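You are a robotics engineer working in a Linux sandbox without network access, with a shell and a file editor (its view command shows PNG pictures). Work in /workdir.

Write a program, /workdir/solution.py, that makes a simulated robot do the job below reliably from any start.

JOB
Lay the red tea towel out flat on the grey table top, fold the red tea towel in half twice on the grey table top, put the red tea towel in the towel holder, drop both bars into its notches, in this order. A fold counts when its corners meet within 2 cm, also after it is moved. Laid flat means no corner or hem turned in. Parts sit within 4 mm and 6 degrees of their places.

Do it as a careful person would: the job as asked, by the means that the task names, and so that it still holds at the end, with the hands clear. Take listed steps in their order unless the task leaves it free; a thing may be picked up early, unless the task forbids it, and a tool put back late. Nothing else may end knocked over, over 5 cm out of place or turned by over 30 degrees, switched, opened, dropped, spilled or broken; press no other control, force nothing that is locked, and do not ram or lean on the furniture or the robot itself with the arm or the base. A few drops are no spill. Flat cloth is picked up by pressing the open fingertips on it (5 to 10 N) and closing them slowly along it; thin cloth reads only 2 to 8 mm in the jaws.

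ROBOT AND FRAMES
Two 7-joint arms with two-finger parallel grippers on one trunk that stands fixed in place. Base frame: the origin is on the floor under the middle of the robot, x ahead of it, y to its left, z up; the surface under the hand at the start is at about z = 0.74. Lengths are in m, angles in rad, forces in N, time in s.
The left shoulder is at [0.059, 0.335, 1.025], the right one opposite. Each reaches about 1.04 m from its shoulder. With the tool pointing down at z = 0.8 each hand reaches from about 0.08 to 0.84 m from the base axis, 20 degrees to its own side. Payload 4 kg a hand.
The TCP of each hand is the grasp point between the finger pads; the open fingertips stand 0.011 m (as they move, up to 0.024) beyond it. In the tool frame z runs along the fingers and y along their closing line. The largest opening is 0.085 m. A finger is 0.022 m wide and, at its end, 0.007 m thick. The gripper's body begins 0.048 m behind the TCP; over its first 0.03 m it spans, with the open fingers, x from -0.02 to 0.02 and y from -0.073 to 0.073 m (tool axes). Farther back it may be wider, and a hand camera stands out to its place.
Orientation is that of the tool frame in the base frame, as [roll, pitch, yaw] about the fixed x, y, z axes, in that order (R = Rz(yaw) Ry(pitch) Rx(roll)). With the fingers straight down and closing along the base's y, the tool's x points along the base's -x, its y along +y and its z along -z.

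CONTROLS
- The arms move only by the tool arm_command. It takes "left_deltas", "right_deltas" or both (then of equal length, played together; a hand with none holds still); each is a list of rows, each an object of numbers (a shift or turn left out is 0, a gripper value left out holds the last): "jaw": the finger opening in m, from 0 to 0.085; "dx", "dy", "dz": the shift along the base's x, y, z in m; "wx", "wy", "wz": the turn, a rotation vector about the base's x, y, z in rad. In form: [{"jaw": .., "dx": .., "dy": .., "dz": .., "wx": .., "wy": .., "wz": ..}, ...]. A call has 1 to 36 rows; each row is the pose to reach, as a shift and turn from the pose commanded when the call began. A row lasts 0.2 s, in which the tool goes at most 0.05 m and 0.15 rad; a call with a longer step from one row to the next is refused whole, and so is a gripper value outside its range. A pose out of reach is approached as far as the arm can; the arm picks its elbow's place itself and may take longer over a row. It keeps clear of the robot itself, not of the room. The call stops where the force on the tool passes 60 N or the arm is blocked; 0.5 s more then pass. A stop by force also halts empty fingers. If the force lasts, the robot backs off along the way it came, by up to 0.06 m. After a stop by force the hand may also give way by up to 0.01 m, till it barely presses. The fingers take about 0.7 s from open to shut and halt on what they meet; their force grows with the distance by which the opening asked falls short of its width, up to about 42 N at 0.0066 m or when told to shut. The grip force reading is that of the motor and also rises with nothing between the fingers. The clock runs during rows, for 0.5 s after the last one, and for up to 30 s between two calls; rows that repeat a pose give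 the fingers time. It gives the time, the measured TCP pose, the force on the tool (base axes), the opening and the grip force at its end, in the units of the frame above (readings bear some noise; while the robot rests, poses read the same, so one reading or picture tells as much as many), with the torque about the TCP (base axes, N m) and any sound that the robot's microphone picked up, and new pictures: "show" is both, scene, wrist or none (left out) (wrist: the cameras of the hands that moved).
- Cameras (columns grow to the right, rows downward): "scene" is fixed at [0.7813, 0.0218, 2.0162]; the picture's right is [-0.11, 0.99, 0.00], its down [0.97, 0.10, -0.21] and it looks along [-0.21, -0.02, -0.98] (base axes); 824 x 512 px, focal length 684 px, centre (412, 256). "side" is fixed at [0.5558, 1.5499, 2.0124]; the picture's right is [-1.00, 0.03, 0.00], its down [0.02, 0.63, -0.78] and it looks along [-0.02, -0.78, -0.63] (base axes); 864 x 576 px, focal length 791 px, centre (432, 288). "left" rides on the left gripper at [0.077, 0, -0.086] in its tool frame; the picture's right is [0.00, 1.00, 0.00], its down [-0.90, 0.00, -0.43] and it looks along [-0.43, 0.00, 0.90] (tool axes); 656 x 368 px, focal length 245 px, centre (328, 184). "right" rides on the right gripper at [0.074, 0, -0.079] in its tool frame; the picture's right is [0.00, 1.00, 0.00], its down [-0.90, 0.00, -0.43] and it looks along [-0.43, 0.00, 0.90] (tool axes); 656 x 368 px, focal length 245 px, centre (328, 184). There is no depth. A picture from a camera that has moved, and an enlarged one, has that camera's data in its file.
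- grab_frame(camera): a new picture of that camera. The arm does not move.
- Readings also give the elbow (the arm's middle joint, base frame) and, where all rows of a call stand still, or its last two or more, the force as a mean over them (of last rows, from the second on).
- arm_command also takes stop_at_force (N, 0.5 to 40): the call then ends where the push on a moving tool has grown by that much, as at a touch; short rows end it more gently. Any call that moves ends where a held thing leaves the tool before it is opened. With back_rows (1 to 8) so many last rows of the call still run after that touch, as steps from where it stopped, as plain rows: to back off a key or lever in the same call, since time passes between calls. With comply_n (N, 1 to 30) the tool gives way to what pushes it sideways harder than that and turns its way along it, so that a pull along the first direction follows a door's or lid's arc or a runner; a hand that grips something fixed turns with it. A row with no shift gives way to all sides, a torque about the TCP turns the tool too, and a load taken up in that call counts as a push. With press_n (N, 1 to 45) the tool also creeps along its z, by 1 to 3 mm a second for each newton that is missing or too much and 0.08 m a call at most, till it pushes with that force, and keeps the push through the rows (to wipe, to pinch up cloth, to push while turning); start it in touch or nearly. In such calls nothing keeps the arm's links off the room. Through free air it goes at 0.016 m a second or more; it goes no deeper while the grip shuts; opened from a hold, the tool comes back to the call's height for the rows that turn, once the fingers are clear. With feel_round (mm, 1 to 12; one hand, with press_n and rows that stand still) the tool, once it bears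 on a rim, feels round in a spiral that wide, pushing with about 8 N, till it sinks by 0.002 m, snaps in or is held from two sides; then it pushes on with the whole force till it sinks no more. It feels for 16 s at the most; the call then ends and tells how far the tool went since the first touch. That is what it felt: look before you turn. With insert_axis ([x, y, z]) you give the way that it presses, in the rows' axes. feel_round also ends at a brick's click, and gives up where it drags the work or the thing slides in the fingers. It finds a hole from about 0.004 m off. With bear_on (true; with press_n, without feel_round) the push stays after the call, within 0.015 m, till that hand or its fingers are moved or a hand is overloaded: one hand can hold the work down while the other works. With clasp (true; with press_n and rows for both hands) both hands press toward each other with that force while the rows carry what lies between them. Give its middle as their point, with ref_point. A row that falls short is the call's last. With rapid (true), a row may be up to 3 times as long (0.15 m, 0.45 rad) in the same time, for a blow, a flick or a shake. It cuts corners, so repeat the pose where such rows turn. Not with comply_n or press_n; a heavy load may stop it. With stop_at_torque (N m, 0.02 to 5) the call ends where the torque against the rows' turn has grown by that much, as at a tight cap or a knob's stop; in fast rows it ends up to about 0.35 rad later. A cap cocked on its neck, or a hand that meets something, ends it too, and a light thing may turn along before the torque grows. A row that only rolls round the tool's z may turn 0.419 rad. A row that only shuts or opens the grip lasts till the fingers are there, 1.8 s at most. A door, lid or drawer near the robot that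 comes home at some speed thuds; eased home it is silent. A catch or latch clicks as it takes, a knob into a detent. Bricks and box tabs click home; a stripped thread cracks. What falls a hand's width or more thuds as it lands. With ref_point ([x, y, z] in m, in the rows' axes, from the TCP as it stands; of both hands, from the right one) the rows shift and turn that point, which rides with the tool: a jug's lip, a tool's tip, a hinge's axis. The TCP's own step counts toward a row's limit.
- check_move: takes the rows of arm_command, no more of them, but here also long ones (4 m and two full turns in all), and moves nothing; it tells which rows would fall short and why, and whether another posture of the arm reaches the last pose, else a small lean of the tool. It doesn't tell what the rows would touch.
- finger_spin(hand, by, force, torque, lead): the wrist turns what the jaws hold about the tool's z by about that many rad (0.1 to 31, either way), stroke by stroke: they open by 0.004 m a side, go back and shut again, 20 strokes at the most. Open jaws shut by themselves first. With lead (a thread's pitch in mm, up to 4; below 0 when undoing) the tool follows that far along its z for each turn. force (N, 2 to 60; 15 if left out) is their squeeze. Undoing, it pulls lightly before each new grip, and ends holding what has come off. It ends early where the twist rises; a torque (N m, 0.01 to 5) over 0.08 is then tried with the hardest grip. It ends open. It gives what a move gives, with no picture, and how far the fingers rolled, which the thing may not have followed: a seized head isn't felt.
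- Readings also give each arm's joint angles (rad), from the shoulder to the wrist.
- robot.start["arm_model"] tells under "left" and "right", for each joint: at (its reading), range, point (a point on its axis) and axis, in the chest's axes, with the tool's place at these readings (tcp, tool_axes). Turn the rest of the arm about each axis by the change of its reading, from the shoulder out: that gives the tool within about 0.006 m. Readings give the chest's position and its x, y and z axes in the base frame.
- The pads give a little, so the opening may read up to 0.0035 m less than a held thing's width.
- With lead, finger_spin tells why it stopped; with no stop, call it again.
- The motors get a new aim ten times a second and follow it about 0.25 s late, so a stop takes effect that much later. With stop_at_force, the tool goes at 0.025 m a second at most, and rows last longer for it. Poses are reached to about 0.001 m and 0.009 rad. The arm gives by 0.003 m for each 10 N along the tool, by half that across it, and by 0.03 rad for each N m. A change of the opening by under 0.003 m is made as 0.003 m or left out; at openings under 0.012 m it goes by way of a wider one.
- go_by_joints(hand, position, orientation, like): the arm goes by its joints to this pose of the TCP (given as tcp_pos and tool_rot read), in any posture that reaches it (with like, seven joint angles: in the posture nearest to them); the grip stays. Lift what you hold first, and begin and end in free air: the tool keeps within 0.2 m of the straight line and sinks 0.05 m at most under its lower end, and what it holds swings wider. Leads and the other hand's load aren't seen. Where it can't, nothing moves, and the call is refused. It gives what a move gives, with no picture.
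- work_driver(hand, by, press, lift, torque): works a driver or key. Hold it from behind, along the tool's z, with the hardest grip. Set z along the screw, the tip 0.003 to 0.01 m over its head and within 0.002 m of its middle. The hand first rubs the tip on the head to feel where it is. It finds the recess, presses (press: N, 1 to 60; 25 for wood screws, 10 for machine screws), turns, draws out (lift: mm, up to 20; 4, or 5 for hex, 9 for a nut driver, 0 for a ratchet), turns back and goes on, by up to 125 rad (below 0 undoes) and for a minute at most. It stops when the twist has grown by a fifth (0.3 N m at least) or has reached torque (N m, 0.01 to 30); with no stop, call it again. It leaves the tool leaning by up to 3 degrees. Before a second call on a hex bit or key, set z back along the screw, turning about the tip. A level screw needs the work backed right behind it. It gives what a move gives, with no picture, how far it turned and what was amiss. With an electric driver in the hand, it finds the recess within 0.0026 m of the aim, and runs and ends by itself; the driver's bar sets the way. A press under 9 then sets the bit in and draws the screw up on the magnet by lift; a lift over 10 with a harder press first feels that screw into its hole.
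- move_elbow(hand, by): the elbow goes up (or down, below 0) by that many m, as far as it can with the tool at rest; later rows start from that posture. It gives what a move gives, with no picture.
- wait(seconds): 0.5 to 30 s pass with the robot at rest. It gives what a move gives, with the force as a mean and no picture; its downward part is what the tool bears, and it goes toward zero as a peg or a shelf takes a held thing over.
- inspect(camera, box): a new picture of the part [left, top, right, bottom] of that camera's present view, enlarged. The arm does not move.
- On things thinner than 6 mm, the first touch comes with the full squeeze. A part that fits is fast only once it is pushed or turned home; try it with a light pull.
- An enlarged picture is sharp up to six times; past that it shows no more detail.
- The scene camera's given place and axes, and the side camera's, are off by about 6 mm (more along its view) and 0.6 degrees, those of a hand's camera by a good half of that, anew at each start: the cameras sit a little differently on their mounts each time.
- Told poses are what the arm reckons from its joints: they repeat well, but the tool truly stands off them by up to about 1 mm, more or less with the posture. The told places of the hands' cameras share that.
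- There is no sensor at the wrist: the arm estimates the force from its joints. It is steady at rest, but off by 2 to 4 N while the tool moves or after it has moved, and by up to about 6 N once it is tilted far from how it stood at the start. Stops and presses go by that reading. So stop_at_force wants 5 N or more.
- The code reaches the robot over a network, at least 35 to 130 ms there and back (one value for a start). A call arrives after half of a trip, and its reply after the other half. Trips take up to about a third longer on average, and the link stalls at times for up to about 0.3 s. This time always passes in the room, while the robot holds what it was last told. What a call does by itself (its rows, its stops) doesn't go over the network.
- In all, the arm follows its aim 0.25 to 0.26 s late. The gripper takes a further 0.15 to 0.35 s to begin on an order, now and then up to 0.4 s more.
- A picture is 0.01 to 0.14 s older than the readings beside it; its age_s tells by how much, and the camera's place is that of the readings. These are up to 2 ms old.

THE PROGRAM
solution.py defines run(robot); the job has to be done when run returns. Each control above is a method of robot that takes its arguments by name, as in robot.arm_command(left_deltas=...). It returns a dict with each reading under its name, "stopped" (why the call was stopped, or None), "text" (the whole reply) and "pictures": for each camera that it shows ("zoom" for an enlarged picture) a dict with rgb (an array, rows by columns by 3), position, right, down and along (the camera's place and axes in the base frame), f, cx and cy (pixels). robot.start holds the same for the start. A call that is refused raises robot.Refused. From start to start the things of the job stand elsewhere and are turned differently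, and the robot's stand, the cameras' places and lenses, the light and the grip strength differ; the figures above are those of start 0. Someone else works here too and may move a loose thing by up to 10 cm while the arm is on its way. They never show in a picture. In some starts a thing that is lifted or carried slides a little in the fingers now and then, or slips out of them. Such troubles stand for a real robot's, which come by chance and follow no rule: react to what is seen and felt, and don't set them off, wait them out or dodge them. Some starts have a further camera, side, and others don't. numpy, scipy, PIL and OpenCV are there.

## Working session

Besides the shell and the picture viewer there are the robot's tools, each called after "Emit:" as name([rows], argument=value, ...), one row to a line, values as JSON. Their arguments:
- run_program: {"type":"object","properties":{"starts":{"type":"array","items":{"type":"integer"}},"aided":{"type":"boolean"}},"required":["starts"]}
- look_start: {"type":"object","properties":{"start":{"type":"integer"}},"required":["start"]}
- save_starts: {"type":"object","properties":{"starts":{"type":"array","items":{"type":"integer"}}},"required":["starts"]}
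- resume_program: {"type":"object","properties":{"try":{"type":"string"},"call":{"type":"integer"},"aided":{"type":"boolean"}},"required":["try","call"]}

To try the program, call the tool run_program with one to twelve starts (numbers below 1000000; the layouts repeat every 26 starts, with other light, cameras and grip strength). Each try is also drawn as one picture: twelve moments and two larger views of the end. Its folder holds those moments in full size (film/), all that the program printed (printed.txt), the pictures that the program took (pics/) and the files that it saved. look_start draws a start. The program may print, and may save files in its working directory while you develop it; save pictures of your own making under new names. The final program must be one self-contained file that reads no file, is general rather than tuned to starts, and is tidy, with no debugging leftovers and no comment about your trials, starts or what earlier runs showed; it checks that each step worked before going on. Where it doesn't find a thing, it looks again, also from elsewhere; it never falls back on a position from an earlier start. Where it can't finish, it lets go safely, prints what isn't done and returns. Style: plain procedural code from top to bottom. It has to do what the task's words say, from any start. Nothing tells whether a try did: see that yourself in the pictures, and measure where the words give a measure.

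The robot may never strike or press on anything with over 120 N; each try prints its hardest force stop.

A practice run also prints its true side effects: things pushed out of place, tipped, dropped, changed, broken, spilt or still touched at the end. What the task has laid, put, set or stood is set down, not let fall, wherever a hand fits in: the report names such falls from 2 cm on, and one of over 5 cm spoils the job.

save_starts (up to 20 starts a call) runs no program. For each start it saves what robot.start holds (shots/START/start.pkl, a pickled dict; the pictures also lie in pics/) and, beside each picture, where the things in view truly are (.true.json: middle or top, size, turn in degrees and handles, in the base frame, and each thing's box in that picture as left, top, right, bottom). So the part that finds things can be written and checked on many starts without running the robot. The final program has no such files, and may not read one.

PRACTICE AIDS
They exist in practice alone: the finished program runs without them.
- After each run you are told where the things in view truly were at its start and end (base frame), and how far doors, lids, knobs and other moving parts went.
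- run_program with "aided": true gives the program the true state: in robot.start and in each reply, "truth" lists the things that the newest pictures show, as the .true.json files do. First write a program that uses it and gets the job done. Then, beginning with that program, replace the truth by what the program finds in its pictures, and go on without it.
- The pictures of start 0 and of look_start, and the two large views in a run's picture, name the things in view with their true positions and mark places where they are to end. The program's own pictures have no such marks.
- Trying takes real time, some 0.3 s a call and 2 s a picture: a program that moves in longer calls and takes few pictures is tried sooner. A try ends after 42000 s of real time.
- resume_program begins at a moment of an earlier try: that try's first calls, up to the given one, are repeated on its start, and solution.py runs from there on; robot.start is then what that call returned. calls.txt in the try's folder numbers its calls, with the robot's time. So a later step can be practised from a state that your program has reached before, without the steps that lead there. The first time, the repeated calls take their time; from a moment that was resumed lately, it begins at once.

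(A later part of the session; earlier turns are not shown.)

```bash
cd /workdir && cat core.py
```

```text
import math

import cv2
import numpy as np
from scipy import ndimage, optimize
from scipy.spatial.transform import Rotation

HANDS = ("left", "right")
OTHER = {"left": "right", "right": "left"}
SIDE = {"left": 1.0, "right": -1.0}
SHOULDER = {"left": np.array([0.06, 0.333, 1.025]), "right": np.array([0.06, -0.333, 1.025])}
UPPER_ARM, FOREARM, ARM_RADIUS, WRIST_TO_TIP, TCP_TO_TIP = 0.4208, 0.3143, 0.048, 0.3335, 0.024
HAND_BALLS = np.array([[0, -0.02, -0.02, 0.02], [0, 0.02, -0.02, 0.02], [0, -0.045, -0.075, 0.027], [0, 0.045, -0.075, 0.027],
                       [0, 0, -0.12, 0.04], [0, 0, -0.17, 0.042], [0, 0, -0.22, 0.045], [0, 0, -0.275, 0.046], [0.076, 0, -0.12, 0.023],
                       [0.047, -0.025, -0.18, 0.026], [0.047, 0.025, -0.18, 0.026], [-0.046, 0, -0.128, 0.027]])
CAMERA = np.array([0.076, 0.0, -0.107])
DOWN = np.diag([-1.0, 1.0, -1.0])
UP = np.array([0.0, 0.0, 1.0])
TOP, TABLE = 0.74, (0.69, 0.998)
LONG, SHORT, FIRM, BOTH_HALVES = 0.50, 0.345, 0.0016, 0.003
HOLDER, RIM, NOTCH_AT, NOTCH_FLOOR = np.array([0.252, 0.332]), 0.029, 0.07, 0.046
BAR, SHAFT, CAP, CARRY = 0.28, 0.014, 0.022, 0.09
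SWING = ((0.05, 0.02, 0.075, 0.15), (0.17, 0.06, 0.135, 0.5), (0.335, 0.1, 0.175, 0.95), (0.5, 0.125, 0.19, 1.57), (0.65, 0.135, 0.185, 2.0),
         (0.77, 0.14, 0.165, 2.3), (0.8, 0.135, 0.125, 2.45), (0.88, 0.065, 0.12, 2.8), (0.93, 0.02, 0.118, 3.05), (0.975, 0.008, 0.06, math.pi),
         (1.0, 0.0, 0.01, math.pi))
EVERYWHERE = (np.array([0.15, -1.1]), np.array([1.15, 0.7]))
S = {"mount": {hand: np.zeros(6) for hand in HANDS}, "calibrated": False, "wall": -2.0}


class Trouble(Exception):
    """The job cannot go on."""


class Retry(Exception):
    """A step went wrong and has to begin again with a new look."""


# ---------------------------------------------------------------- geometry

def norm(v):
    return float(np.linalg.norm(v))


def unit(v):
    v = np.asarray(v, float)
    return v / (norm(v) + 1e-12)


def along(angle):
    return np.array([np.cos(angle), np.sin(angle)])


def heading(v):
    return math.atan2(v[1], v[0])


def across(v):
    return np.array([-v[1], v[0]])


def wrap(angle, period=2 * math.pi):
    return (angle + period / 2) % period - period / 2


def at(xy, height):
    """The point that lies so high over the table top."""
    return np.array([xy[0], xy[1], TOP + height])


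def turn(vector):
    return cv2.Rodrigues(np.asarray(vector, float))[0]


def turn_vector(matrix):
    return Rotation.from_matrix(matrix).as_rotvec()


def tool_axes(yaw, lean):
    """Fingers down, turned by yaw (0: camera toward the robot), then leant so that they point along lean."""
    return turn([lean[1], -lean[0], 0.0]) @ turn([0.0, 0.0, yaw]) @ DOWN


def yaw_and_lean(axes, about):
    """The yaw, wound as near to about as can be, and the lean of a tool with these axes."""
    lean = unit(axes[:2, 2]) * math.acos(np.clip(-axes[2, 2], -1, 1))
    yaw = heading(tool_axes(0.0, lean).T @ axes[:, 1] * [-1, 1, 1]) - math.pi / 2
    return {"yaw": about + wrap(yaw - about), "lean": lean}


# ---------------------------------------------------------------- reach

def posture(hand, tip, axes):
    """Shoulder-to-wrist distance and wrist bend, with the elbow up."""
    z = axes[:, 2]
    wrist = tip - WRIST_TO_TIP * z - SHOULDER[hand]
    span = norm(wrist)
    rise = math.acos(np.clip((UPPER_ARM ** 2 + span ** 2 - FOREARM ** 2) / (2 * UPPER_ARM * span), -1, 1))
    out = wrist / span
    elbow = UPPER_ARM * (math.cos(rise) * out + math.sin(rise) * unit(UP - out[2] * out))
    return span, math.acos(np.clip(unit(wrist - elbow) @ z, -1, 1))


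def reach_lean(hand, tip, lean=(0.0, 0.0), way=None, most=1.6):
    """The lean nearest to the wished one, changed along way, with which the arm reaches tip; None if none does."""
    outward = unit((tip - SHOULDER[hand])[:2])
    way = outward if way is None else way * np.sign(way @ outward + 1e-9)
    lean = np.asarray(lean, float)
    sign = -1.0 if posture(hand, tip, tool_axes(0.0, lean))[0] < 0.275 else 1.0
    for extra in np.arange(0.0, most, 0.02):
        span, bend = posture(hand, tip, tool_axes(0.0, lean + sign * extra * way))
        if 0.275 <= span <= 0.712 and bend <= 1.9:
            return lean + sign * extra * way
    return None


def yaw_room(hand, tip, yaw):
    """How far the last joint stays from its ends."""
    return math.pi - abs(yaw - heading(tip - SHOULDER[hand]) - math.pi)


def pick_yaw(hand, tip, closing, near=None, then=()):
    """A yaw that shuts the fingers along closing and leaves room for the later (tip, turn) pairs."""
    near = S[hand]["yaw"] if near is None else near
    first = wrap(heading(closing) - math.pi / 2, math.pi)

    def cost(yaw):
        room = min([yaw_room(hand, tip, yaw)] + [yaw_room(hand, p, yaw + by) for p, by in then])
        return abs(yaw - near) + 40 * max(0.0, 0.3 - room)

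    return min((first + k * math.pi for k in range(-1, 4)), key=cost)


# ---------------------------------------------------------------- the arms' postures

def joints_of(hand):
    return np.array(S["now"][hand + "_joint angles"], float)


def arm_at(hand, joints):
    """The places of the arm's joints and of its TCP, the tool's axes, and how the tool follows each joint."""
    model, rotation, shift = S["arms"][hand], np.eye(3), np.array(S["now"]["chest position"], float)
    points, axes = [], []
    for point, axis, angle in zip(model["point"], model["axis"], joints - model["at"]):
        points.append(rotation @ point + shift)
        axes.append(rotation @ axis)
        rotation = turn(axes[-1] * angle) @ rotation
        shift = points[-1] - rotation @ point
    points, axes = np.array(points + [rotation @ model["tcp"] + shift]), np.array(axes)
    return points, rotation @ np.transpose(model["tool_axes"]), np.hstack([np.cross(axes, points[-1] - points[:-1]), axes]).T


def follow(hand, joints, state):
    """The joint angles that the arm takes for a hand state: it turns its joints as little as it can."""
    aim = tool_axes(state["yaw"], state["lean"])
    for _ in range(2):
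        points, axes, slopes = arm_at(hand, joints)
        error = np.r_[state["tip"] - TCP_TO_TIP * aim[:, 2] - points[-1], turn_vector(aim @ axes.T)]
        joints = joints + slopes.T @ np.linalg.solve(slopes @ slopes.T + 1e-4 * np.eye(6), error)
    return joints


def forecast(hand, joints, path):
    return np.array([joints := follow(hand, joints, state) for state in path])


def wall_gap(hand, course):
    """How near the elbow comes to the wall along the table's right edge."""
    return min(arm_at(hand, joints)[0][3, 1] for joints in course) - ARM_RADIUS - S["wall"]


def strain(hand, course):
    """How far the arm comes too near the wall or its joints' ends, or is left with its elbow aside; 0 if all is easy."""
    low, high = np.transpose(S["arms"][hand]["range"])
    ends = max(0.0, 0.07 - np.min([course - low, high - course]))
    return 40 * max(0.0, 0.045 - wall_gap(hand, course)) + 10 * ends + max(0.0, abs(course[-1, 2]) - 0.6)


def set_elbow(hand, path):
    """Swings the elbow, with the hand where it is, to the place from which the path is easiest; in small steps if it holds something."""
    choices = {0: joints_of(hand)}
    for sense in (1, -1):
        joints, swing = choices[0], sense * np.eye(7)[2]
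        for step in range(1, 22):
            idle = np.linalg.svd(arm_at(hand, joints)[2])[2][-1]
            swing = idle * np.sign(idle @ swing)
            choices[sense * step] = joints = follow(hand, joints + 0.1 * swing, S[hand])

    def cost(step):
        course = forecast(hand, choices[step], [S[hand]] + path[::-2][::-1])
        aside = np.abs(course[:, 2])
        return strain(hand, course) + 0.2 * (aside.mean() + aside[-1]) + 0.005 * abs(step)

    best, now = min(range(-21, 22, 3), key=cost), S["now"]
    for step in range(best, 0, -np.sign(best) * (3 if holds(hand) else 12) or 1)[::-1]:
        try:
            note(S["robot"].go_by_joints(hand=hand, position=now[hand + "_tcp_pos"], orientation=now[hand + "_tool_rot"], like=choices[step].tolist()))
        except S["robot"].Refused as why:
            log("   elbow refused", str(why)[:150])
            return
        log("   elbow", hand, choices[0][2], choices[step][2], joints_of(hand)[2], round(S["now"]["time_s"] - now["time_s"], 1), S["now"]["stopped"])


def clearance(joints):
    """The least gap between the two hands and arms."""
    balls = []
    for hand in HANDS:
        points, axes, _ = arm_at(hand, joints[hand])
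        arm = np.vstack([np.linspace(points[5], points[3], 7), np.linspace(points[3], points[1], 8)])
        balls.append((np.vstack([points[-1] + (HAND_BALLS[:, :3] + TCP_TO_TIP * UP) @ axes.T, arm]), np.r_[HAND_BALLS[:, 3], [ARM_RADIUS] * len(arm)]))
    (p, r), (q, s) = balls
    return float(np.min(np.linalg.norm(p[:, None] - q, axis=2) - r[:, None] - s))


def prepare(paths):
    """Sets the elbows of hands in free air for their paths, and makes sure that the arms meet neither the wall nor each other."""
    count = len(next(iter(paths.values())))
    courses = {hand: np.tile(joints_of(hand), (count + 1, 1)) for hand in HANDS}
    for hand, path in paths.items():
        courses[hand] = forecast(hand, joints_of(hand), [S[hand]] + path)
        if S[hand]["tip"][2] > TOP + 0.075 and strain(hand, courses[hand][1:]) > (0.4 if holds(hand) else 0.0):
            if P.get("v"): log("   strain", hand, courses[hand][1:].min(0), courses[hand][1:].max(0), wall_gap(hand, courses[hand]))
            set_elbow(hand, path)
            courses[hand] = forecast(hand, joints_of(hand), [S[hand]] + path)
        watch(hand, courses[hand])
        if wall_gap(hand, courses[hand]) < min(0.008, wall_gap(hand, courses[hand][:1]) - 0.003):
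            raise Retry("an elbow would meet the wall")
    gaps = [clearance({hand: courses[hand][i] for hand in HANDS}) for i in range(count + 1)]
    if min(gaps) < 0.03: log("   tight", min(gaps), int(np.argmin(gaps)), count)
    if min(gaps) < min(0.005, gaps[0] - 0.003):
        raise Retry("the arms would meet")


# ---------------------------------------------------------------- moving

def note(reply, zoomed=None):
    """Keeps the newest readings, and corrects the hand cameras' pictures by what is known of their mounts."""
    if "left_tcp_pos" in reply:
        S["now"] = reply
    pics = reply.get("pictures") or {}
    for name, hand in (("left", "left"), ("right", "right"), ("zoom", zoomed)):
        if name in pics and hand in HANDS:
            pics[name] = {**remounted(pics[name], S["mount"][hand]), "jaw": width(hand)}
    if "truth" in reply:
        S["truth"] = reply["truth"]
    return reply


def tool_pose(hand):
    now = S["now"]
    return np.array(now[hand + "_tcp_pos"], float), Rotation.from_euler("xyz", now[hand + "_tool_rot"]).as_matrix()


def tip_of(hand):
    tcp, axes = tool_pose(hand)
    return tcp + TCP_TO_TIP * axes[:, 2]


def width(hand):
    return S["now"][hand + "_width"]


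def holds(hand):
    return S[hand]["jaw"] == 0.0 and width(hand) > 0.0007


def read_hand(hand):
    """Takes the hand's place, yaw and lean from the readings; the yaw's winding comes from the last joint."""
    about = heading(tip_of(hand) - SHOULDER[hand]) + math.pi - SIDE[hand] * joints_of(hand)[6]
    if hand in S and abs(about - S[hand]["yaw"]) > 2.8: log("   winding", hand, about, S[hand]["yaw"])
    S[hand] = {"tip": tip_of(hand), **yaw_and_lean(tool_pose(hand)[1], about), "jaw": S.get(hand, {}).get("jaw")}


def play(paths, **options):
    """Plays lists of hand states, one for each row, in as many calls as it takes."""
    count = len(next(iter(paths.values())))
    prepare(paths)
    size = math.ceil(count / math.ceil(count / 36))
    for first in range(0, count, size):
        rows = {}
        for hand, path in paths.items():
            tcp, axes = tool_pose(hand)
            rows[hand + "_deltas"] = []
            for state in path[first:first + size]:
                aim = tool_axes(state["yaw"], state["lean"])
                step = np.r_[state["tip"] - TCP_TO_TIP * aim[:, 2] - tcp, turn_vector(aim @ axes.T)]
                row = dict(zip(("dx", "dy", "dz", "wx", "wy", "wz"), map(float, step)))
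                if state["jaw"] is not None:
                    row["jaw"] = float(state["jaw"])
                rows[hand + "_deltas"].append(row)
        last = first + size >= count
        try:
            reply = note(S["robot"].arm_command(**rows, **{k: v for k, v in options.items() if last or k != "show"}))
        except S["robot"].Refused as why:
            raise Retry(str(why)) from why
        missed = 0.0
        trace(rows, options)
        for hand, path in paths.items():
            S[hand] = dict(path[min(first + size, count) - 1])
            miss = norm(tip_of(hand) - S[hand]["tip"])
            if miss > 0.008 or reply["stopped"]:
                log("   off", hand, round(miss, 4), (reply["stopped"] or "")[:60], [x[:400] for x in reply["text"].split("\n") if "short" in x])
            missed = max(missed, miss)
            read_hand(hand)
        if reply["stopped"] and "stop_at_force" in options and "left the tool" not in reply["stopped"]:
            break
        if reply["stopped"] or missed > 0.05:
            raise Retry(reply["stopped"] or "a hand fell short of its goal")
    return reply


def go_home():
    """Takes each arm, by its joints, to the posture in which it began."""
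    start, done = S["robot"].start, []
    for hand in HANDS * 2:
        try:
            if hand not in done:
                note(S["robot"].go_by_joints(hand=hand, position=start[hand + "_tcp_pos"], orientation=start[hand + "_tool_rot"], like=start[hand + "_joint angles"]))
                done.append(hand)
        except S["robot"].Refused as why:
            log("   home refused", str(why)[:150])
            continue
        read_hand(hand)


def between(hand, a, b, part):
    state = {k: a[k] + (b[k] - a[k]) * part for k in ("tip", "yaw", "lean")}
    lean = reach_lean(hand, state["tip"], state["lean"])
    state["lean"] = state["lean"] if lean is None else lean
    state["jaw"] = b["jaw"]
    return state


def row_load(a, b, speed):
    """The step from one hand state to the next, as a part of what one row may hold."""
    ra, rb = tool_axes(a["yaw"], a["lean"]), tool_axes(b["yaw"], b["lean"])
    shift = norm(b["tip"] - a["tip"] - TCP_TO_TIP * (rb[:, 2] - ra[:, 2]))
    return max(shift / (0.2 * speed), norm(turn_vector(rb @ ra.T)) / 0.14)


def move(goals, speed=0.23, hold=0, **options):
    """Moves the hands together through their lists of goals (tip, yaw, lean, jaw; what is left out stays)."""
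    goals = {h: g if isinstance(g, list) else [g] for h, g in goals.items()}
    ends = {h: dict(S[h]) for h in goals}
    paths = {h: [dict(S[h])] for h in goals}
    for leg in range(max(len(g) for g in goals.values())):
        starts = ends
        ends = {h: {**starts[h], **(g[leg] if leg < len(g) else {})} for h, g in goals.items()}
        for end in ends.values():
            end["tip"], end["lean"] = np.asarray(end["tip"], float), np.asarray(end["lean"], float)
        parts = np.linspace(0.0, 1.0, 13)
        fine = {h: [paths[h][-1]] + [between(h, starts[h], ends[h], p) for p in parts[1:]] for h in goals}
        loads = np.max([[row_load(a, b, speed) for a, b in zip(f, f[1:])] for f in fine.values()], axis=0)
        total = np.r_[0.0, np.cumsum(loads + 1e-6)]
        for place in np.interp(np.linspace(0.0, total[-1], math.ceil(total[-1]) + 1)[1:], total, range(13)):
            i = min(int(place), 11)
            for h, f in fine.items():
                state = {k: f[i][k] + (f[i + 1][k] - f[i][k]) * (place - i) for k in ("tip", "yaw", "lean")}
                paths[h].append({**state, "jaw": ends[h]["jaw"]})
    return play({h: p[1:] + [p[-1]] * hold for h, p in paths.items()}, **options)


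# ---------------------------------------------------------------- seeing

def project(pic, points):
    d = np.asarray(points, float) - pic["position"]
    depth = np.maximum(d @ pic["along"], 1e-6)
    return np.stack([pic["cx"] + pic["f"] * (d @ pic["right"]) / depth, pic["cy"] + pic["f"] * (d @ pic["down"]) / depth], -1)


def remounted(pic, fix):
    """The picture with its camera shifted and turned a little, both in the camera's own axes."""
    axes = np.array([pic["right"], pic["down"], pic["along"]], float)
    return {**pic, "position": pic["position"] + fix[:3] @ axes, **dict(zip(("right", "down", "along"), turn(fix[3:]) @ axes))}


def grab(camera):
    return note(S["robot"].grab_frame(camera=camera))["pictures"][camera]


def enlarged(hand, pic, points):
    """A new, enlarged picture of the part of pic that holds the points."""
    px, size = project(pic, points), pic["rgb"].shape[1::-1]
    box = np.r_[np.clip(px.min(0), 0, np.subtract(size, 60)), np.clip(px.max(0), 60, size)]
    return note(S["robot"].inspect(camera=hand, box=[int(v) for v in box]), hand)["pictures"]["zoom"]


def over(hand, xy, yaw, height, ahead=0.17):
    """The goal at which the hand's camera is so high over the table and sees xy a little ahead, leaning round it for reach."""
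    outward = unit(xy - SHOULDER[hand][:2])
    for angle in sorted(np.arange(-0.5, 0.9, 0.02), key=abs):
        axes = tool_axes(yaw, angle * outward)
        ray = axes @ [-ahead, 0.0, 1.0]
        tip = at(xy, 0.0) + ray * height / ray[2] - axes @ CAMERA
        span, bend = posture(hand, tip, axes)
        if 0.28 <= span <= 0.708 and bend <= 1.88:
            return {"tip": tip, "yaw": yaw, "lean": angle * outward}
    raise Retry("a place to be looked at is out of reach")


def look(goals):
    """Moves the hands to their goals and gives their cameras' pictures."""
    reply = move(goals, hold=1, show="wrist")
    return {h: reply["pictures"][h] if h in reply["pictures"] else grab(h) for h in goals}


def disc(radius):
    return cv2.getStructuringElement(cv2.MORPH_ELLIPSE, (2 * radius + 1, 2 * radius + 1))


def sample(pic, points):
    """The picture's colours at a grid of points, and which of them it shows clear of the hand's own fingers."""
    px = (project(pic, points) - 0.5).astype(np.float32)
    rows, cols = pic["rgb"].shape[:2]
    shown = (px[..., 0] > 0) & (px[..., 0] < cols - 1) & (px[..., 1] > 0) & (px[..., 1] < rows - 1)
    if "jaw" in pic:
        u, v = np.abs(px[..., 0] - pic["cx"]) / pic["f"], (px[..., 1] - pic["cy"]) / pic["f"]
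        gap = 4.0 * pic["jaw"]
        shown &= (v < 0.11) | (u > 0.12 + gap + 1.25 * (v - 0.11)) | ((u < gap - 0.05) & (v < 0.55))
    return cv2.remap(np.asarray(pic["rgb"], np.float32), px[..., 0], px[..., 1], cv2.INTER_LINEAR), shown


def from_above(pic, low, high, height, cell):
    """The picture redrawn on a level plane (rows along x, columns along y), and where it has something to show."""
    x, y = np.meshgrid(np.arange(low[0], high[0], cell), np.arange(low[1], high[1], cell), indexing="ij")
    return sample(pic, np.stack([x, y, np.full_like(x, TOP + height)], -1))


def tints(rgb, shown):
    """Redness, yellowness and brightness as logarithms, each against the grey of the table."""
    r, g, b = np.moveaxis(np.log(rgb + 6.0), -1, 0)
    red, yellow, light = r - g, g - b, g
    grey = shown & (red < 0.24) & (yellow < 0.3) & (light > np.percentile(light[shown], 90) - 0.7)
    if grey.sum() < 50:
        grey = shown
    return [c - np.median(c[grey]) for c in (red, yellow, light)]


def cloth_view(pics, low, high, height=0.002, cell=0.001):
    """The towel seen from above in one or more pictures: its mask, its outline, and where nothing is known."""
    best = None
    for pic in pics:
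        rgb, shown = from_above(pic, low, high, height, cell)
        if shown.sum() < 500:
            continue
        red, yellow, light = tints(cv2.GaussianBlur(rgb, (0, 0), 0.8), shown)
        dark = ((light < -0.8) & (red < 0.25)).astype(np.uint8)
        dark = cv2.dilate(cv2.morphologyEx(dark, cv2.MORPH_OPEN, disc(9)), disc(5))
        x, y = np.ogrid[low[0]:high[0]:cell, low[1]:high[1]:cell]
        range_ = np.sqrt((x - pic["position"][0]) ** 2 + (y - pic["position"][1]) ** 2 + (pic["position"][2] - TOP) ** 2)
        layer = np.dstack([np.where(shown & (dark == 0), 1.0 / range_, 0.0), red, yellow, light, rgb])
        best = layer if best is None else np.where(layer[..., :1] > best[..., :1], layer, best)
    if best is None:
        return None
    known, red, yellow, light = best[..., 0] > 0, best[..., 1], best[..., 2], best[..., 3]
    strong = (known & (red > 0.5) & (yellow < 0.3 * red)).astype(np.uint8)
    strong = cv2.morphologyEx(strong, cv2.MORPH_OPEN, disc(2))
    pale = known & (red > 0.085) & (yellow < 0.6 * red + 0.06) & (cv2.dilate(strong, disc(13)) > 0)
    mask = cv2.morphologyEx(((strong > 0) | pale).astype(np.uint8), cv2.MORPH_OPEN, disc(1))
    mask = cv2.morphologyEx(np.pad(mask, 14), cv2.MORPH_CLOSE, disc(13))[14:-14, 14:-14].copy()
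    contours = cv2.findContours(mask, cv2.RETR_EXTERNAL, cv2.CHAIN_APPROX_NONE)[0]
    contour = max(contours, key=cv2.contourArea, default=None)
    if contour is None or cv2.contourArea(contour) * cell ** 2 < 0.0006:
        return None
    mask = cv2.drawContours(np.zeros_like(mask), [contour], -1, 1, -1)
    cells = contour[:, 0, ::-1]
    edge = cv2.erode(np.pad(known, 1).astype(np.uint8), disc(5))[1:-1, 1:-1][cells[:, 0], cells[:, 1]] > 0
    ring = ndimage.gaussian_filter1d(cells * cell + low, 1.5, axis=0, mode="wrap")
    run = np.r_[0.0, np.cumsum(np.linalg.norm(np.diff(ring, axis=0), axis=1))]
    even = np.arange(0.0, run[-1], 0.001)
    outline = np.stack([np.interp(even, run, ring[:, k]) for k in (0, 1)], -1)
    free = np.interp(even, run, edge.astype(float)) > 0.99
    if np.sum(outline[:, 0] * np.roll(outline[:, 1], -1) - outline[:, 1] * np.roll(outline[:, 0], -1)) < 0:
        outline, free = outline[::-1], free[::-1]
    return {"mask": mask, "known": known, "outline": outline, "free": free, "low": np.array(low), "cell": cell, "rgb": best[..., 4:],
            "red": red, "area": mask.sum() * cell ** 2, "middle": np.array(ndimage.center_of_mass(mask)) * cell + low}


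def fit_line(points):
    """A point, the direction from the first point to the last, and the scatter about the line."""
    middle = points.mean(0)
    way = np.linalg.svd(points - middle, full_matrices=False)[2][0]
    way = way * np.sign(way @ (points[-1] - points[0]) + 1e-12)
    return middle, way, float(np.std((points - middle) @ across(way)))


def crossing(p, u, q, v):
    return p + u * ((q - p) @ across(v)) / (u @ across(v) + 1e-12)


def straight_run(view, index, step):
    """How many outline points on from index, in the sense of step, stay on one straight line."""
    line = view["outline"]
    points = line[(index + step * np.arange(8, min(640, len(line) // 2))) % len(line)]
    run = 0
    for n in range(12, len(points), 4):
        chord = unit(points[n] - points[0])
        if np.abs((points[:n] - points[0]) @ across(chord)).max() > 0.003 + 0.000018 * n:
            break
        run = n
    return run + 8


def weave_match(view, xy, way, radius=0.033):
    """How the checks round xy run: the size of the number tells how plainly, its real part how well along and across way."""
    i, j = np.round((xy - view["low"]) / view["cell"]).astype(int)
    r = int(radius / view["cell"])
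    box = np.s_[max(i - r, 0):max(i + r, 2), max(j - r, 0):max(j + r, 2)]
    inside = cv2.erode(view["mask"] & view["known"], disc(3))[box]
    if inside.sum() < 200:
        return 0j
    dx, dy = np.gradient(cv2.GaussianBlur(view["red"][box], (0, 0), 1.5))
    weight = (dx ** 2 + dy ** 2) * inside
    return np.sum(weight * np.exp(4j * (np.arctan2(dy, dx) - heading(way)))) / (weight.sum() + 1e-9)


def find_tips(view):
    """The pointed places of the outline, each with its two edges and whether it is a flat corner of the towel."""
    line, count = view["outline"], len(view["outline"])
    ahead, behind = np.roll(line, -22, 0) - line, line - np.roll(line, 22, 0)
    bend = np.arctan2(behind[:, 0] * ahead[:, 1] - behind[:, 1] * ahead[:, 0], np.sum(ahead * behind, 1))
    tips = []
    for i in np.flatnonzero((bend > 0.7) & (bend == ndimage.maximum_filter1d(bend, 41, mode="wrap"))):
        if not view["free"][(i + np.arange(-20, 21)) % count].all():
            continue
        runs = [straight_run(view, i, s) for s in (1, -1)]
        (p, u, su), (q, v, sv) = (fit_line(line[(i + s * np.arange(8, np.clip(n - 10, 50, 80))) % count]) for s, n in zip((1, -1), runs))
        angle = math.acos(np.clip(u @ v, -1, 1))
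        point = crossing(p, u, q, v) if 0.9 < angle < 2.3 else line[i]
        blunt = float(np.min(np.linalg.norm(line - point, axis=1)))
        point = point if blunt < 0.012 else line[i]
        inward = unit(unit(p - line[i]) + unit(q - line[i]))
        weave = weave_match(view, point + 0.05 * inward, along(heading(inward) + math.pi / 4))
        around = point + 0.08 * along(np.linspace(0.0, 2 * math.pi, 72, endpoint=False)).T
        bulk = 4 * np.mean(ndimage.map_coordinates(view["mask"], ((around - view["low"]) / view["cell"]).T, order=0))
        tips.append({"point": point, "inward": inward, "edges": (u, v), "angle": angle, "blunt": blunt, "weave": weave.real, "plain": abs(weave), "bulk": bulk,
                     "runs": [n * 0.001 for n in runs], "ends": [line[(i + s * n) % count] for s, n in zip((1, -1), runs)],
                     "clean": abs(angle - math.pi / 2) < 0.27 and blunt < 0.01 and max(su, sv) < 0.0017 and weave.real > 0.42})
    return tips
```

```bash
cd /workdir && cat fold.py main.py dev.py
```

```text
# ---------------------------------------------------------------- folding

def pinch_ridge(spots, closing, gap, base=0.0):
    """Presses both fingertips of each hand on the cloth and shuts them evenly, so that a ridge rises at its spot."""
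    goals = {}
    for hand, xy in spots.items():
        yaw = pick_yaw(hand, at(xy, 0.0), closing, near=side_yaw(hand))
        lean = level_lean(hand, xy, yaw)
        if lean is None:
            raise Retry("the towel is out of reach")
        low = 0.008 - finger_short(gap) + 0.011 * math.sin(norm(lean))
        goals[hand] = [{"tip": at(xy, base + height), "yaw": yaw, "lean": lean, "jaw": gap} for height in (0.06, 0.02, low)]
    move(goals, speed=0.18)
    play({h: [{**S[h], "jaw": gap * k} for k in [1.0] * 6 + list(np.linspace(1, 0, 8)[1:]) + [0.0]] for h in spots}, press_n=8)
    st("shut")


def strip_y():
    """Where along y the doubled towel is laid: as near the robot's middle as the table allows."""
    return np.clip(0.05, S["table"]["middle"], S["table"]["left"] - LONG / 2 - 0.02)


def first_fold(box):
    """Lifts the flat towel by its long middle line, so that it hangs doubled, and draws it in over the table's edge."""
    middle, way, table = box["middle"], box["way"], S["table"]
    for inset, gap in ((0.016, 0.034), (0.022, 0.04), (0.016, 0.03)):
        pinch_ridge({h: middle + SIDE[h] * way * (box["length"] / 2 - inset) for h in HANDS}, across(way), gap)
        if lifts(HANDS):
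            break
    else:
        raise Retry("the towel's middle cannot be pinched")
    span, y = norm(S["left"]["tip"] - S["right"]["tip"]), strip_y()
    move({h: {**goal, "yaw": side_yaw(h)} for h, goal in pair(middle[0], 0.21, span - 0.006, y).items()}, speed=0.15); st("hang")
    check_hold(*HANDS)
    draw_in(span - 0.003, SHORT / 2, table["front"] + SHORT / 2 - 0.01, 0.01, y)
    let_go(jaw=0.014)


def to_edge(strip):
    """Takes the doubled towel by the ends of its fold and draws it in again, but leaves its hems hanging over the table's edge."""
    way, out, view = strip["way"], -across(strip["way"]), strip["view"]
    inside, jobs = strip["middle"] + out * (strip["breadth"] / 2 - 0.03), {}
    for hand in HANDS:
        point = inside + SIDE[hand] * way * (edge_from(view, inside, SIDE[hand] * way, 0.012) - 0.018)
        jobs[hand] = (point + out * edge_from(view, point, out, 0.01), -out, 0.024, side_yaw(hand) + heading(out))
    pinch(jobs)
    if not lifts(HANDS):
        raise Retry("the doubled towel is not firmly held")
    span, y = norm(S["left"]["tip"] - S["right"]["tip"]), strip_y()
    move({h: {**goal, "yaw": side_yaw(h)} for h, goal in pair(S["table"]["near"] + 0.1, 0.21, span - 0.004, y).items()}, speed=0.15)
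    draw_in(span - 0.002, SHORT / 2, S["table"]["near"] + 0.125, 0.007, y)
    ends = [S[hand]["tip"][:2] for hand in HANDS]
    loosen(HANDS)
    return ends


def raise_flap(edge):
    """Pinches the fold's left end and bends it back, so that it stays raised and a finger can later push against it."""
    def bent(aside, angle):
        tip = at(edge - [0.023, 0.0], 0.003 + 0.011 * abs(math.sin(aside)) + 0.007 * math.sin(angle))
        return {"tip": tip, **yaw_and_lean(turn([0.0, -angle, 0.0]) @ tool_axes(math.pi / 2, (0.0, aside)), math.pi / 2)}

    def cost(choice):
        spans = [posture("left", g["tip"], tool_axes(g["yaw"], g["lean"]))[0] for g in (bent(choice[0], choice[1] * k) for k in (0.0, 0.5, 1.0))]
        return 10 * (min(spans) < 0.278) + abs(choice[0]) - 3 * choice[1]

    aside, angle = min(((a, b) for a in np.linspace(-0.55, 0.55, 23) for b in np.linspace(0.1, 0.55, 10)), key=cost)
    log("flap lean", np.array([angle, aside]))
    pinch({"left": (edge, along(math.pi), 0.024, math.pi / 2)}, aside)
    check_hold("left")
    move({"left": [bent(aside, angle * k) for k in (0.5, 1.0, 0.5, 0.0)]}); st("bent")
    loosen(["left"]); jw("left", "flap")


def loosen(hands):
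    """Opens the hands a little, away from the cloth that lies behind them, and lifts them."""
    move({h: [{"jaw": 0.012, "tip": S[h]["tip"] + [0.004, 0.0, 0.001]}, {}, {}, {}, {"tip": at(S[h]["tip"] + [0.004, 0.0, 0.0], 0.06)}] for h in hands})


def see_fold(hand, guess, side, inset, yaw):
    """Looks at the left (side 1) or right (side -1) end of the fold; gives the point of its edge that lies so far from that end."""
    pic = look({hand: {**over(hand, guess, yaw, 0.24, 0.2), "jaw": 0.06}})[hand]
    view, outward = cloth_view([pic], guess - 0.13, guess + 0.13, 0.008), along(side * math.pi / 2)
    if view is not None:
        point = guess - [0.025, 0.0] - 0.035 * outward
        point = point + outward * (edge_from(view, point, outward, 0.008) - inset)
        edge = point + [edge_from(view, point, along(0.0), 0.01), 0.0]
        show("fold", view, marks=[guess, edge], pics=[pic]); log("fold end", guess, edge)
        if norm(edge - guess - [0.012, 0.0]) < 0.035:
            return edge
    raise Retry("the towel is not where it was")


def take_fold(hand, edge, depth, yaw):
    return pinch({hand: (edge, along(math.pi), depth, yaw)})


def second_fold(end, start):
    """Swings the right end of the doubled towel over onto its left end, with its corners outside the table's edge, and takes both ends."""
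    move({"right": [{"tip": at(start, 0.15)}, park("right", start[1])]})
    raise_flap(see_fold("left", end, 1, 0.018, 0.5 * math.pi))
    edge = see_fold("left", end, 1, 0.018, 0.5 * math.pi); st("E2")
    if not take_fold("left", see_fold("left", start, -1, 0.018, 1.5 * math.pi), 0.023, 1.5 * math.pi):
        raise Retry("the towel's right end is not firmly held")
    return swing(edge)


def swing(edge):
    start, end = S["left"]["tip"][:2], edge - [0.02, 0.0]
    legs = [{"tip": at(start + part * (end - start) - [back, 0.0], height), "yaw": 1.5 * math.pi - angle, "lean": (0.0, 0.0)} for part, back, height, angle in SWING]
    if P["jaws"]:
        for a, b in ((0, 7), (7, 9)):
            move({"left": legs[a:b]}, speed=0.15); st("swing"); zoom("scene", at(end - [0.06, 0.16], 0.05), 0.18, "swing")
        legs = legs[9:]
    move({"left": legs}, speed=0.15); st("door"); jw("left", "landed")
    check_hold("left")
    for depth in (0.026, 0.03, 0.026):
        loosen(["left"]); jw("left", "loose")
        if P["jaws"]: zoom("scene", at(end - [0.06, 0.08], 0.0), 0.16, "door")
        take_fold("left", edge, depth, 0.5 * math.pi); jw("left", "pair")
        spot = S["left"]["tip"]
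        move({"left": {"tip": at(spot, 0.04)}}, speed=0.1, hold=1); st("try"); jw("left", "try")
        both = width("left") > BOTH_HALVES
        move({"left": {"tip": at(spot, 0.008)}}, speed=0.1)
        if both:
            return (start + end) / 2 + [0.0, 0.02]
    raise Retry("only one half of the folded towel is held")


def square_up(crease):
    """Takes the other end of the first fold too, lets the layers hang straight, and lays the towel down beside the holder."""
    table = S["table"]
    edge = see_fold("right", crease, -1, 0.032, math.pi / 2)
    for depth in (0.03, 0.037, 0.044):
        if take_fold("right", edge, depth, math.pi / 2):
            break
        jw("right", "weak")
        let_go(["right"])
    else:
        raise Retry("the folded towel is not firmly held")
    jw("right", "C")
    span, y = norm(S["left"]["tip"] - S["right"]["tip"]) - 0.002, max(table["middle"] - 0.06, -0.2)
    move(pair(table["near"] + 0.07, 0.21, span, y, lean=(0.0, 0.0), yaw=math.pi / 2), speed=0.15, hold=2)
    st("hang"); log("gaps", gaps()); jw("left", "hang")
    check_hold(*HANDS)
    if width("left") < BOTH_HALVES:
        raise Retry("only one half of the folded towel is held")
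    end = np.clip(S["holder"][0] + 0.07, table["front"] + 0.19, 0.68)
    draw_in(span, SHORT / 2, end, 0.012, y)
    let_go(jaw=0.03)
    move({"left": park("left", y + 0.1)})
    return np.array([end - 0.07, y])


def see_stack(hand, middle, way, base=0.0):
    """Looks at the twice folded towel from above; gives the rectangle that fits it."""
    for _ in range(4):
        pic = look({hand: {**over(hand, middle, math.pi + wrap(heading(way) - math.pi / 2, math.pi), 0.32, 0.2), "jaw": 0.085}})[hand]
        view = cloth_view([pic], middle - 0.3, middle + 0.3, base + 0.008)
        if view is None:
            break
        show("stack", view, pics=[pic]); log("gaps", gaps())
        if view["free"].all() and norm(view["middle"] - middle) < 0.04:
            return outline_box(view, way)
        middle = view["middle"]
    raise Retry("the folded towel is not seen whole")


def check_shape(box, length, breadth, slack, what):
    """Makes sure that the outline is a rectangle of about that size, as it is only when the layers lie on each other."""
    if max(abs(box["length"] - length), abs(box["breadth"] - breadth), box["short"] - 0.003, box["spill"] - 0.002) > slack:
        raise Retry("the corners of the %s do not meet" % what)


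def trail(hold, course, end, down):
    """Points (xy, course) on which to lead the towel, like a trailer, until it lies straight along down behind end."""
    axle, path = hold - 0.17 * along(course), []
    while not path or (end - hold) @ along(down) > 0.0025 and len(path) < 250:
        wish = down - math.atan((axle - end) @ across(along(down)) / 0.12)
        hold = hold + 0.005 * along(course + np.clip(2.5 * wrap(wish - course), -0.9, 0.9))
        course += wrap(heading(hold - axle) - course)
        axle = hold - 0.17 * along(course)
        path.append((hold, course))
    return path[::-6][::-1]


def into_holder(box):
    """Takes the folded towel by the middle of its second fold and leads it over the holder's side wall, its open end trailing."""
    way, holder = box["way"], S["holder"]
    down = holder[2] - math.pi / 2
    edge = box["middle"] + way * edge_from(box["view"], box["middle"], way, 0.015)
    if not pinch({"right": (edge, -way, 0.027, heading(way) + 1.5 * math.pi)}):
        raise Retry("the folded towel is not firmly held")
    jw("right", "carry")
    end = holder[:2] + along(down) * (box["length"] / 2 - 0.02)
    goals = []
    for i, (xy, course) in enumerate(trail(S["right"]["tip"][:2], heading(way), end, down)):
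        height = min(0.03 * (i + 1.5), np.interp(norm(end - xy), [0.0, 0.03, 0.12, 0.2], [0.024, 0.035, 0.065, 0.07]))
        goals.append({"tip": at(xy, height), "yaw": course + 1.5 * math.pi, "lean": (0.0, 0.0)})
    for part in (goals[:2], goals[2:]):
        if part:
            move({"right": part}, speed=0.12); st("carry"); log("gaps", gaps())
        check_hold("right")
    let_go(["right"], jaw=0.03)


def check_in_holder(length, breadth):
    """Makes sure that the towel lies inside the holder's walls, folded as it was."""
    holder = S["holder"]
    box = see_stack("right", holder[:2], along(holder[2] - math.pi / 2), 0.008); st("in")
    own = (box["view"]["outline"] - holder[:2]) @ np.array([along(holder[2]), across(along(holder[2]))]).T
    if np.any(np.abs(own) > HOLDER / 2 - 0.008):
        raise Retry("the towel does not lie inside the holder")
    check_shape(box, length, breadth, P["slack3"], "towel in the holder")


def fetch_back():
    """Lifts the towel out of the holder or off its wall, if it lies there, and puts it on the free part of the table."""
    for _ in range(4):
        holder, _ = see_holder()
        pic = look({"right": over("right", holder[:2] + [0.0, 0.1], math.pi, 0.44, 0.22)})["right"]
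        view = cloth_view([pic], holder[:2] - 0.3, holder[:2] + [0.3, 0.55], 0.015)
        show("fetch", view)
        if view is None:
            return
        cells = np.argwhere(view["mask"][::4, ::4]) * 4
        points, depth = cells * view["cell"] + view["low"], ndimage.distance_transform_edt(view["mask"])[tuple(cells.T)] * view["cell"]
        beyond = np.max(np.abs((points - holder[:2]) @ np.array([along(holder[2]), across(along(holder[2]))]).T) - HOLDER / 2, axis=1)
        if beyond.min() > 0.0:
            return
        best = np.argmax(np.minimum(depth, 0.03) + np.minimum(np.abs(beyond), 0.06))
        move({"left": park("left", S["table"]["middle"])})
        pinch_ridge({"right": points[best]}, [0.0, 1.0], 0.05, 0.016 if beyond[best] < 0 else 0.006)
        if holds("right"):
            move({"right": {"tip": at(points[best], 0.55)}}, speed=0.15)
        put_down()
# ---------------------------------------------------------------- the job

def find_holder():
    """Finds the holder roughly in the first pictures, or else in new ones with the hands moved aside."""
    pics = [S["now"]["pictures"][name] for name in ("scene", "right", "left")]
    for y in (0.45, 0.15, None):
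        for pic in pics:
            if (pose := rough_holder(pic, *EVERYWHERE)) is not None:
                return pose
        if y is not None:
            pics = list(look({h: {"tip": at([0.4, SIDE[h] * y], 0.4), "yaw": math.pi} for h in HANDS}).values()) + [grab("scene")]
    raise Trouble("the holder is not found")


def table_edges(pics):
    x, y = S["holder"][:2]
    return np.array([table_edge(pics, (0.12, y + 0.26), (x - 0.1, y + 0.7), 0, 1),
                     table_edge(pics, (x - 0.2, y + 0.55), (x + 0.25, y + 1.0), 1, -1)], float)


def set_zone(near, left, right):
    S["wall"] = left - TABLE[1]
    S["table"] = {"near": near, "front": max(near + 0.035, 0.37), "far": near + TABLE[0], "left": left, "right": right,
                  "middle": max((left + right) / 2, right + LONG / 2 + 0.025)}


def find_zone(scene):
    """Finds the table's near and left edges and the room that holder and bars leave; an edge counts once two looks agree on it."""
    x, y = S["holder"][:2]
    seen = [table_edges([scene])]
    near, left = np.where(np.isnan(seen[0]), (x - 0.3, y + 0.8), seen[0])
    set_zone(near, left, y + HOLDER[1] / 2)
    edges = np.full(2, np.nan)
    for step in (0.1, 0.03, 0.17, 0.0):
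        seen.append(table_edges(survey_pictures(S["table"]["front"] + step)))
        edges = np.where(np.isnan(edges) & (np.abs(seen[-1] - seen[:-1]) < 0.035).any(0), seen[-1], edges)
        log("edges", seen[0], seen[-1])
        if not np.isnan(edges).any():
            break
    else:
        raise Trouble("the table's edges are not found")
    xy = S["holder"][:2] - [0.12, 0.0]
    pic = look({"right": over("right", xy, math.pi, 0.47)})["right"]
    pose = rough_holder(pic, xy - 0.4, xy + 0.4)
    S["holder"] = S["holder"] if pose is None else pose
    ends = [bar[1] + abs(math.sin(bar[2])) * BAR / 2 for bar in rough_bars(pic, xy - 0.4, xy + 0.4)]
    set_zone(*edges, max([p[1] for p in box_corners(S["holder"], HOLDER, 0.0)] + ends))
    log("zone", {k: round(float(v), 3) for k, v in S["table"].items()}, S["holder"], np.array(ends))


def stow_towel():
    """Lays the towel flat, folds it twice and puts it in the holder; whenever a check fails, it begins again."""
    for _ in range(P["attempts"]):
        carried = False
        try:
            flat = lay_flat(); log("FLAT")
            length, breadth = flat["length"] / 2, flat["breadth"] / 2
            first_fold(flat); log("FOLD1")
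            strip = measure(survey(), 0.004)
            check_shape(strip, flat["length"] + 0.001, breadth, P["slack1"], "first fold")
            middle = square_up(second_fold(*to_edge(strip))); log("FOLD2")
            down = along(see_holder()[0][2] - math.pi / 2)
            stack = see_stack("right", middle, down); st("stack")
            check_shape(stack, length, breadth, P["slack2"], "second fold")
            carried = True
            into_holder(stack); log("IN")
            check_in_holder(length, breadth)
            return
        except Retry as why:
            log("AGAIN:", str(why)[:70])
            if carried:
                let_go(["right"])
                fetch_back()
            recover()
    raise Trouble("the towel does not lie folded in the holder")
import time, pickle, os, re
T0=time.time()
START=int(re.search(r'start(\d+)',os.getcwd()).group(1)) if 'start' in os.getcwd() else -1
def log(*a):
    with open('log.txt','a') as f: print(*[np.round(x,3).tolist() if isinstance(x,np.ndarray) else round(x,4) if isinstance(x,float) else x for x in a],file=f)
def begin(robot):
    S['robot']=robot; note(robot.start); S['arms']=robot.start['arm_model']
    for h in HANDS: read_hand(h)
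    S['cams']=dict(robot.start.get('pictures') or {})
def cam(name):
    if name not in S['cams']:
        S['cams'][name]=note(S['robot'].grab_frame(camera=name))['pictures'][name]
    return S['cams'][name]
def thing(name,key=None):
    return [t for t in S['truth'] if t['name']==name and (key is None or key in t)]
def tc(): return np.array(thing('red tea towel')[0]['own_corners'])
def st(tag):
    n=S['now']; t=thing('red tea towel') if 'truth' in S else None
    log(f"[{tag}] t={n['time_s']} real={time.time()-T0:.0f}", *(f"{h[0]}:{np.round(tip_of(h),3).tolist()} y{math.degrees(S[h]['yaw']):.0f} w={n[h+'_width']} F={n[h+'_contact_force']}" for h in HANDS))
    if t and tag[0]!='_': log('      ',t[0]['own_corners'],t[0]['lies_open'],t[0]['top_z'], {k:v for k,v in t[0].items() if k not in ('name','centre','corners','top_z','own_corners','lies_open','box')} or '')
NS=[0]
def keep(tag,rgb):
    NS[0]+=1; cv2.imwrite(f'v{NS[0]:02d}_{tag}.jpg',np.clip(rgb,0,255).astype(np.uint8)[...,::-1],[cv2.IMWRITE_JPEG_QUALITY,90])
def zoom(name,c,r,tag=None):
    if name=='side' and 'side' not in S['cams']: name='scene'
    pic=cam(name); u=project(pic,c); k=pic['f']*r/((np.array(c)-pic['position'])@pic['along']); h,w=pic['rgb'].shape[:2]
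    b=[max(0,u[0]-k*w/h),max(0,u[1]-k),min(w,u[0]+k*w/h),min(h,u[1]+k)]
    try: p=note(S['robot'].inspect(camera=name,box=[int(x) for x in b]))['pictures']['zoom']
    except Exception as e: log('zoom failed',e); return None
    if tag: keep(tag,p['rgb'])
    return p
def snap(name,tag=None):
    p=note(S['robot'].grab_frame(camera=name))['pictures'][name]
    if tag: keep(tag,p['rgb'])
    return p
def draw(view,tips=(),marks=()):
    im=np.ascontiguousarray(np.clip(view['rgb'],0,255).astype(np.uint8)); im[~view['known']]//=3
    P=lambda p:tuple(int(round(x)) for x in ((np.asarray(p)[:2]-view['low'])/view['cell'])[::-1])
    for p,f in zip(view['outline'][::2],view['free'][::2]): cv2.circle(im,P(p),0,(0,255,0) if f else (255,0,255))
    for t in tips:
        for e in t['edges']: cv2.line(im,P(t['point']),P(t['point']+0.03*e),(0,0,255),1)
        cv2.putText(im,f"{math.degrees(t['angle']):.0f} b{t['blunt']*1000:.0f} w{t['weave']:.1f} {t['runs'][0]*100:.0f}/{t['runs'][1]*100:.0f}",(min(P(t['point'])[0],im.shape[1]-140),P(t['point'])[1]),0,0.45,(0,255,255) if t['clean'] else (255,255,0),1)
    for m in marks: cv2.circle(im,P(m),4,(0,255,255),1)
    return im
def show(tag,view,tips=(),marks=(),pics=None):
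    if view is None: log('no view',tag); return
    if 'truth' in S and thing('red tea towel'): marks=list(marks)+list(tc())
    keep(tag,draw(view,tips,marks))
    if pics: pickle.dump((pics,S.get('truth')),open(f'v{NS[0]:02d}_{tag}.pkl','wb'))
def jaws(h,tag):
    if not P.get('jaws'): return
    p=note(S['robot'].inspect(camera=h,box=[228,150,428,262]))['pictures']['zoom']; keep(tag+h[0],p['rgb'])
P=dict(flap=0.5,tries=9,attempts=1,explicit=int(START in (3,13)),slack1=0.009,slack2=0.012,slack3=0.015,jaws=0)
def jw(h,tag): keep(tag,note(S['robot'].inspect(camera=h,box=[218,126,438,250]))['pictures']['zoom']['rgb'])
def set_table(tb):
    near=tb[0]-0.345; S['wall']=tb[1]-0.499
    S['table']=dict(right=tb[1]-0.134,near=near,far=tb[0]+0.345,left=tb[1]+0.499,middle=tb[1]+0.183,front=max(near+0.035,0.37))
def gaps():
    if 'truth' not in S or not thing('red tea towel'): return ''
    c=tc(); return np.round([norm(c[i]-c[j]) for i,j in ((0,1),(3,2),(0,3),(1,2),(0,2),(1,3))],3)
def truth_of(name):
    return [(t['centre'],t['yaw'],t.get('tilt')) for t in thing(name,'centre')] if 'truth' in S else ''
def dump(tag,pic):
    pickle.dump((pic,S.get('truth')),open(f'v{NS[0]:02d}_{tag}.pkl','wb'))
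def restore(robot,folder,jaws=None):
    import ast
    S['robot']=robot; note(robot.start); S['cams']={}; S['arms']=robot.start.get('arm_model') or pickle.load(open('/workdir/shots/13/start.pkl','rb'))['arm_model']
    for h in HANDS:
        read_hand(h); S[h]['jaw']=0.0 if width(h)<0.012 else None
    lines=open(f'/workdir/runs/{folder}/log.txt').read().split('\n')
    z=[l for l in lines if l.startswith('zone')][0]
    S['table']=ast.literal_eval(z[5:z.index('}')+1]); S['holder']=np.array(ast.literal_eval(z[z.index('}')+2:z.index(']')+1]))
    S['wall']=S['table']['left']-TABLE[1]
    m=[np.array(ast.literal_eval(l[6:l.index(']')+1])) for l in lines if l.startswith('mount')]
    if m: S['mount']=dict(zip(HANDS,m)); S['calibrated']=True
    with open('log.txt','a') as f:
        print(z,file=f)
        for l in lines:
            if l.startswith('mount'): print(l,file=f)
TR=[]
def trace(rows,options):
    n=S['now']; TR.append((rows,{k:v for k,v in options.items()},{k:v for k,v in n.items() if k.endswith(('angles','elbow','tcp_pos','tool_rot')) or k=='time_s'}))
    pickle.dump(TR,open('joints.pkl','wb'))
def watch(hand,course):
    low,high=np.transpose(S['arms'][hand]['range']); room=np.minimum(course-low,high-course).min(0); w=wall_gap(hand,course)
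    if room.min()<0.05 or w<0.03: log('   watch',hand,'joint',int(room.argmin())+1,float(room.min()),'wall',float(w))
def on_plane(pic, pixels, z):
    px = np.asarray(pixels, float)
    ray = pic["along"] + ((px[..., :1] - pic["cx"]) * pic["right"] + (px[..., 1:] - pic["cy"]) * pic["down"]) / pic["f"]
    return pic["position"] + ray * (z - pic["position"][2]) / ray[..., 2:]
```

Emit:
resume_program(try="030_start13", call=64, aided=true)

```text
start 13: the program ran to its end; ended at 230 s after 20 calls; force stops 0; side effects: red towel is still touched; picture: runs/064_start13/film.png
truly, at the start (base frame, m): red tea towel middle [0.476, 0.128, 0.765], its own corners [[0.43, 0.209, 0.746], [0.386, 0.098, 0.741], [0.46, 0.003, 0.782], [0.596, 0.232, 0.741]], 19% lying open; grey table top top [0.628, -0.024, 0.74], turned -90.0 degrees; towel holder top [0.568, -0.324, 0.748], turned -90.0 degrees; dark wooden bar middle [0.334, -0.237, 0.751], turned 6.0 degrees; dark wooden bar middle [0.403, -0.319, 0.751], turned -180.0 degrees; towel holder middle [0.568, -0.324, 0.77], turned -90.0 degrees
truly, at the end (base frame, m): red tea towel middle [0.459, 0.184, 0.744], its own corners [[0.368, 0.427, 0.754], [0.373, 0.422, 0.751], [0.393, -0.069, 0.741], [0.4, -0.063, 0.745]], 49% lying open; grey table top top [0.628, -0.024, 0.74], turned -90.0 degrees; towel holder top [0.568, -0.324, 0.748], turned -90.0 degrees; dark wooden bar middle [0.334, -0.237, 0.751], turned 6.0 degrees; dark wooden bar middle [0.403, -0.319, 0.751], turned -180.0 degrees; towel holder middle [0.568, -0.324, 0.77], turned -90.0 degrees
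```

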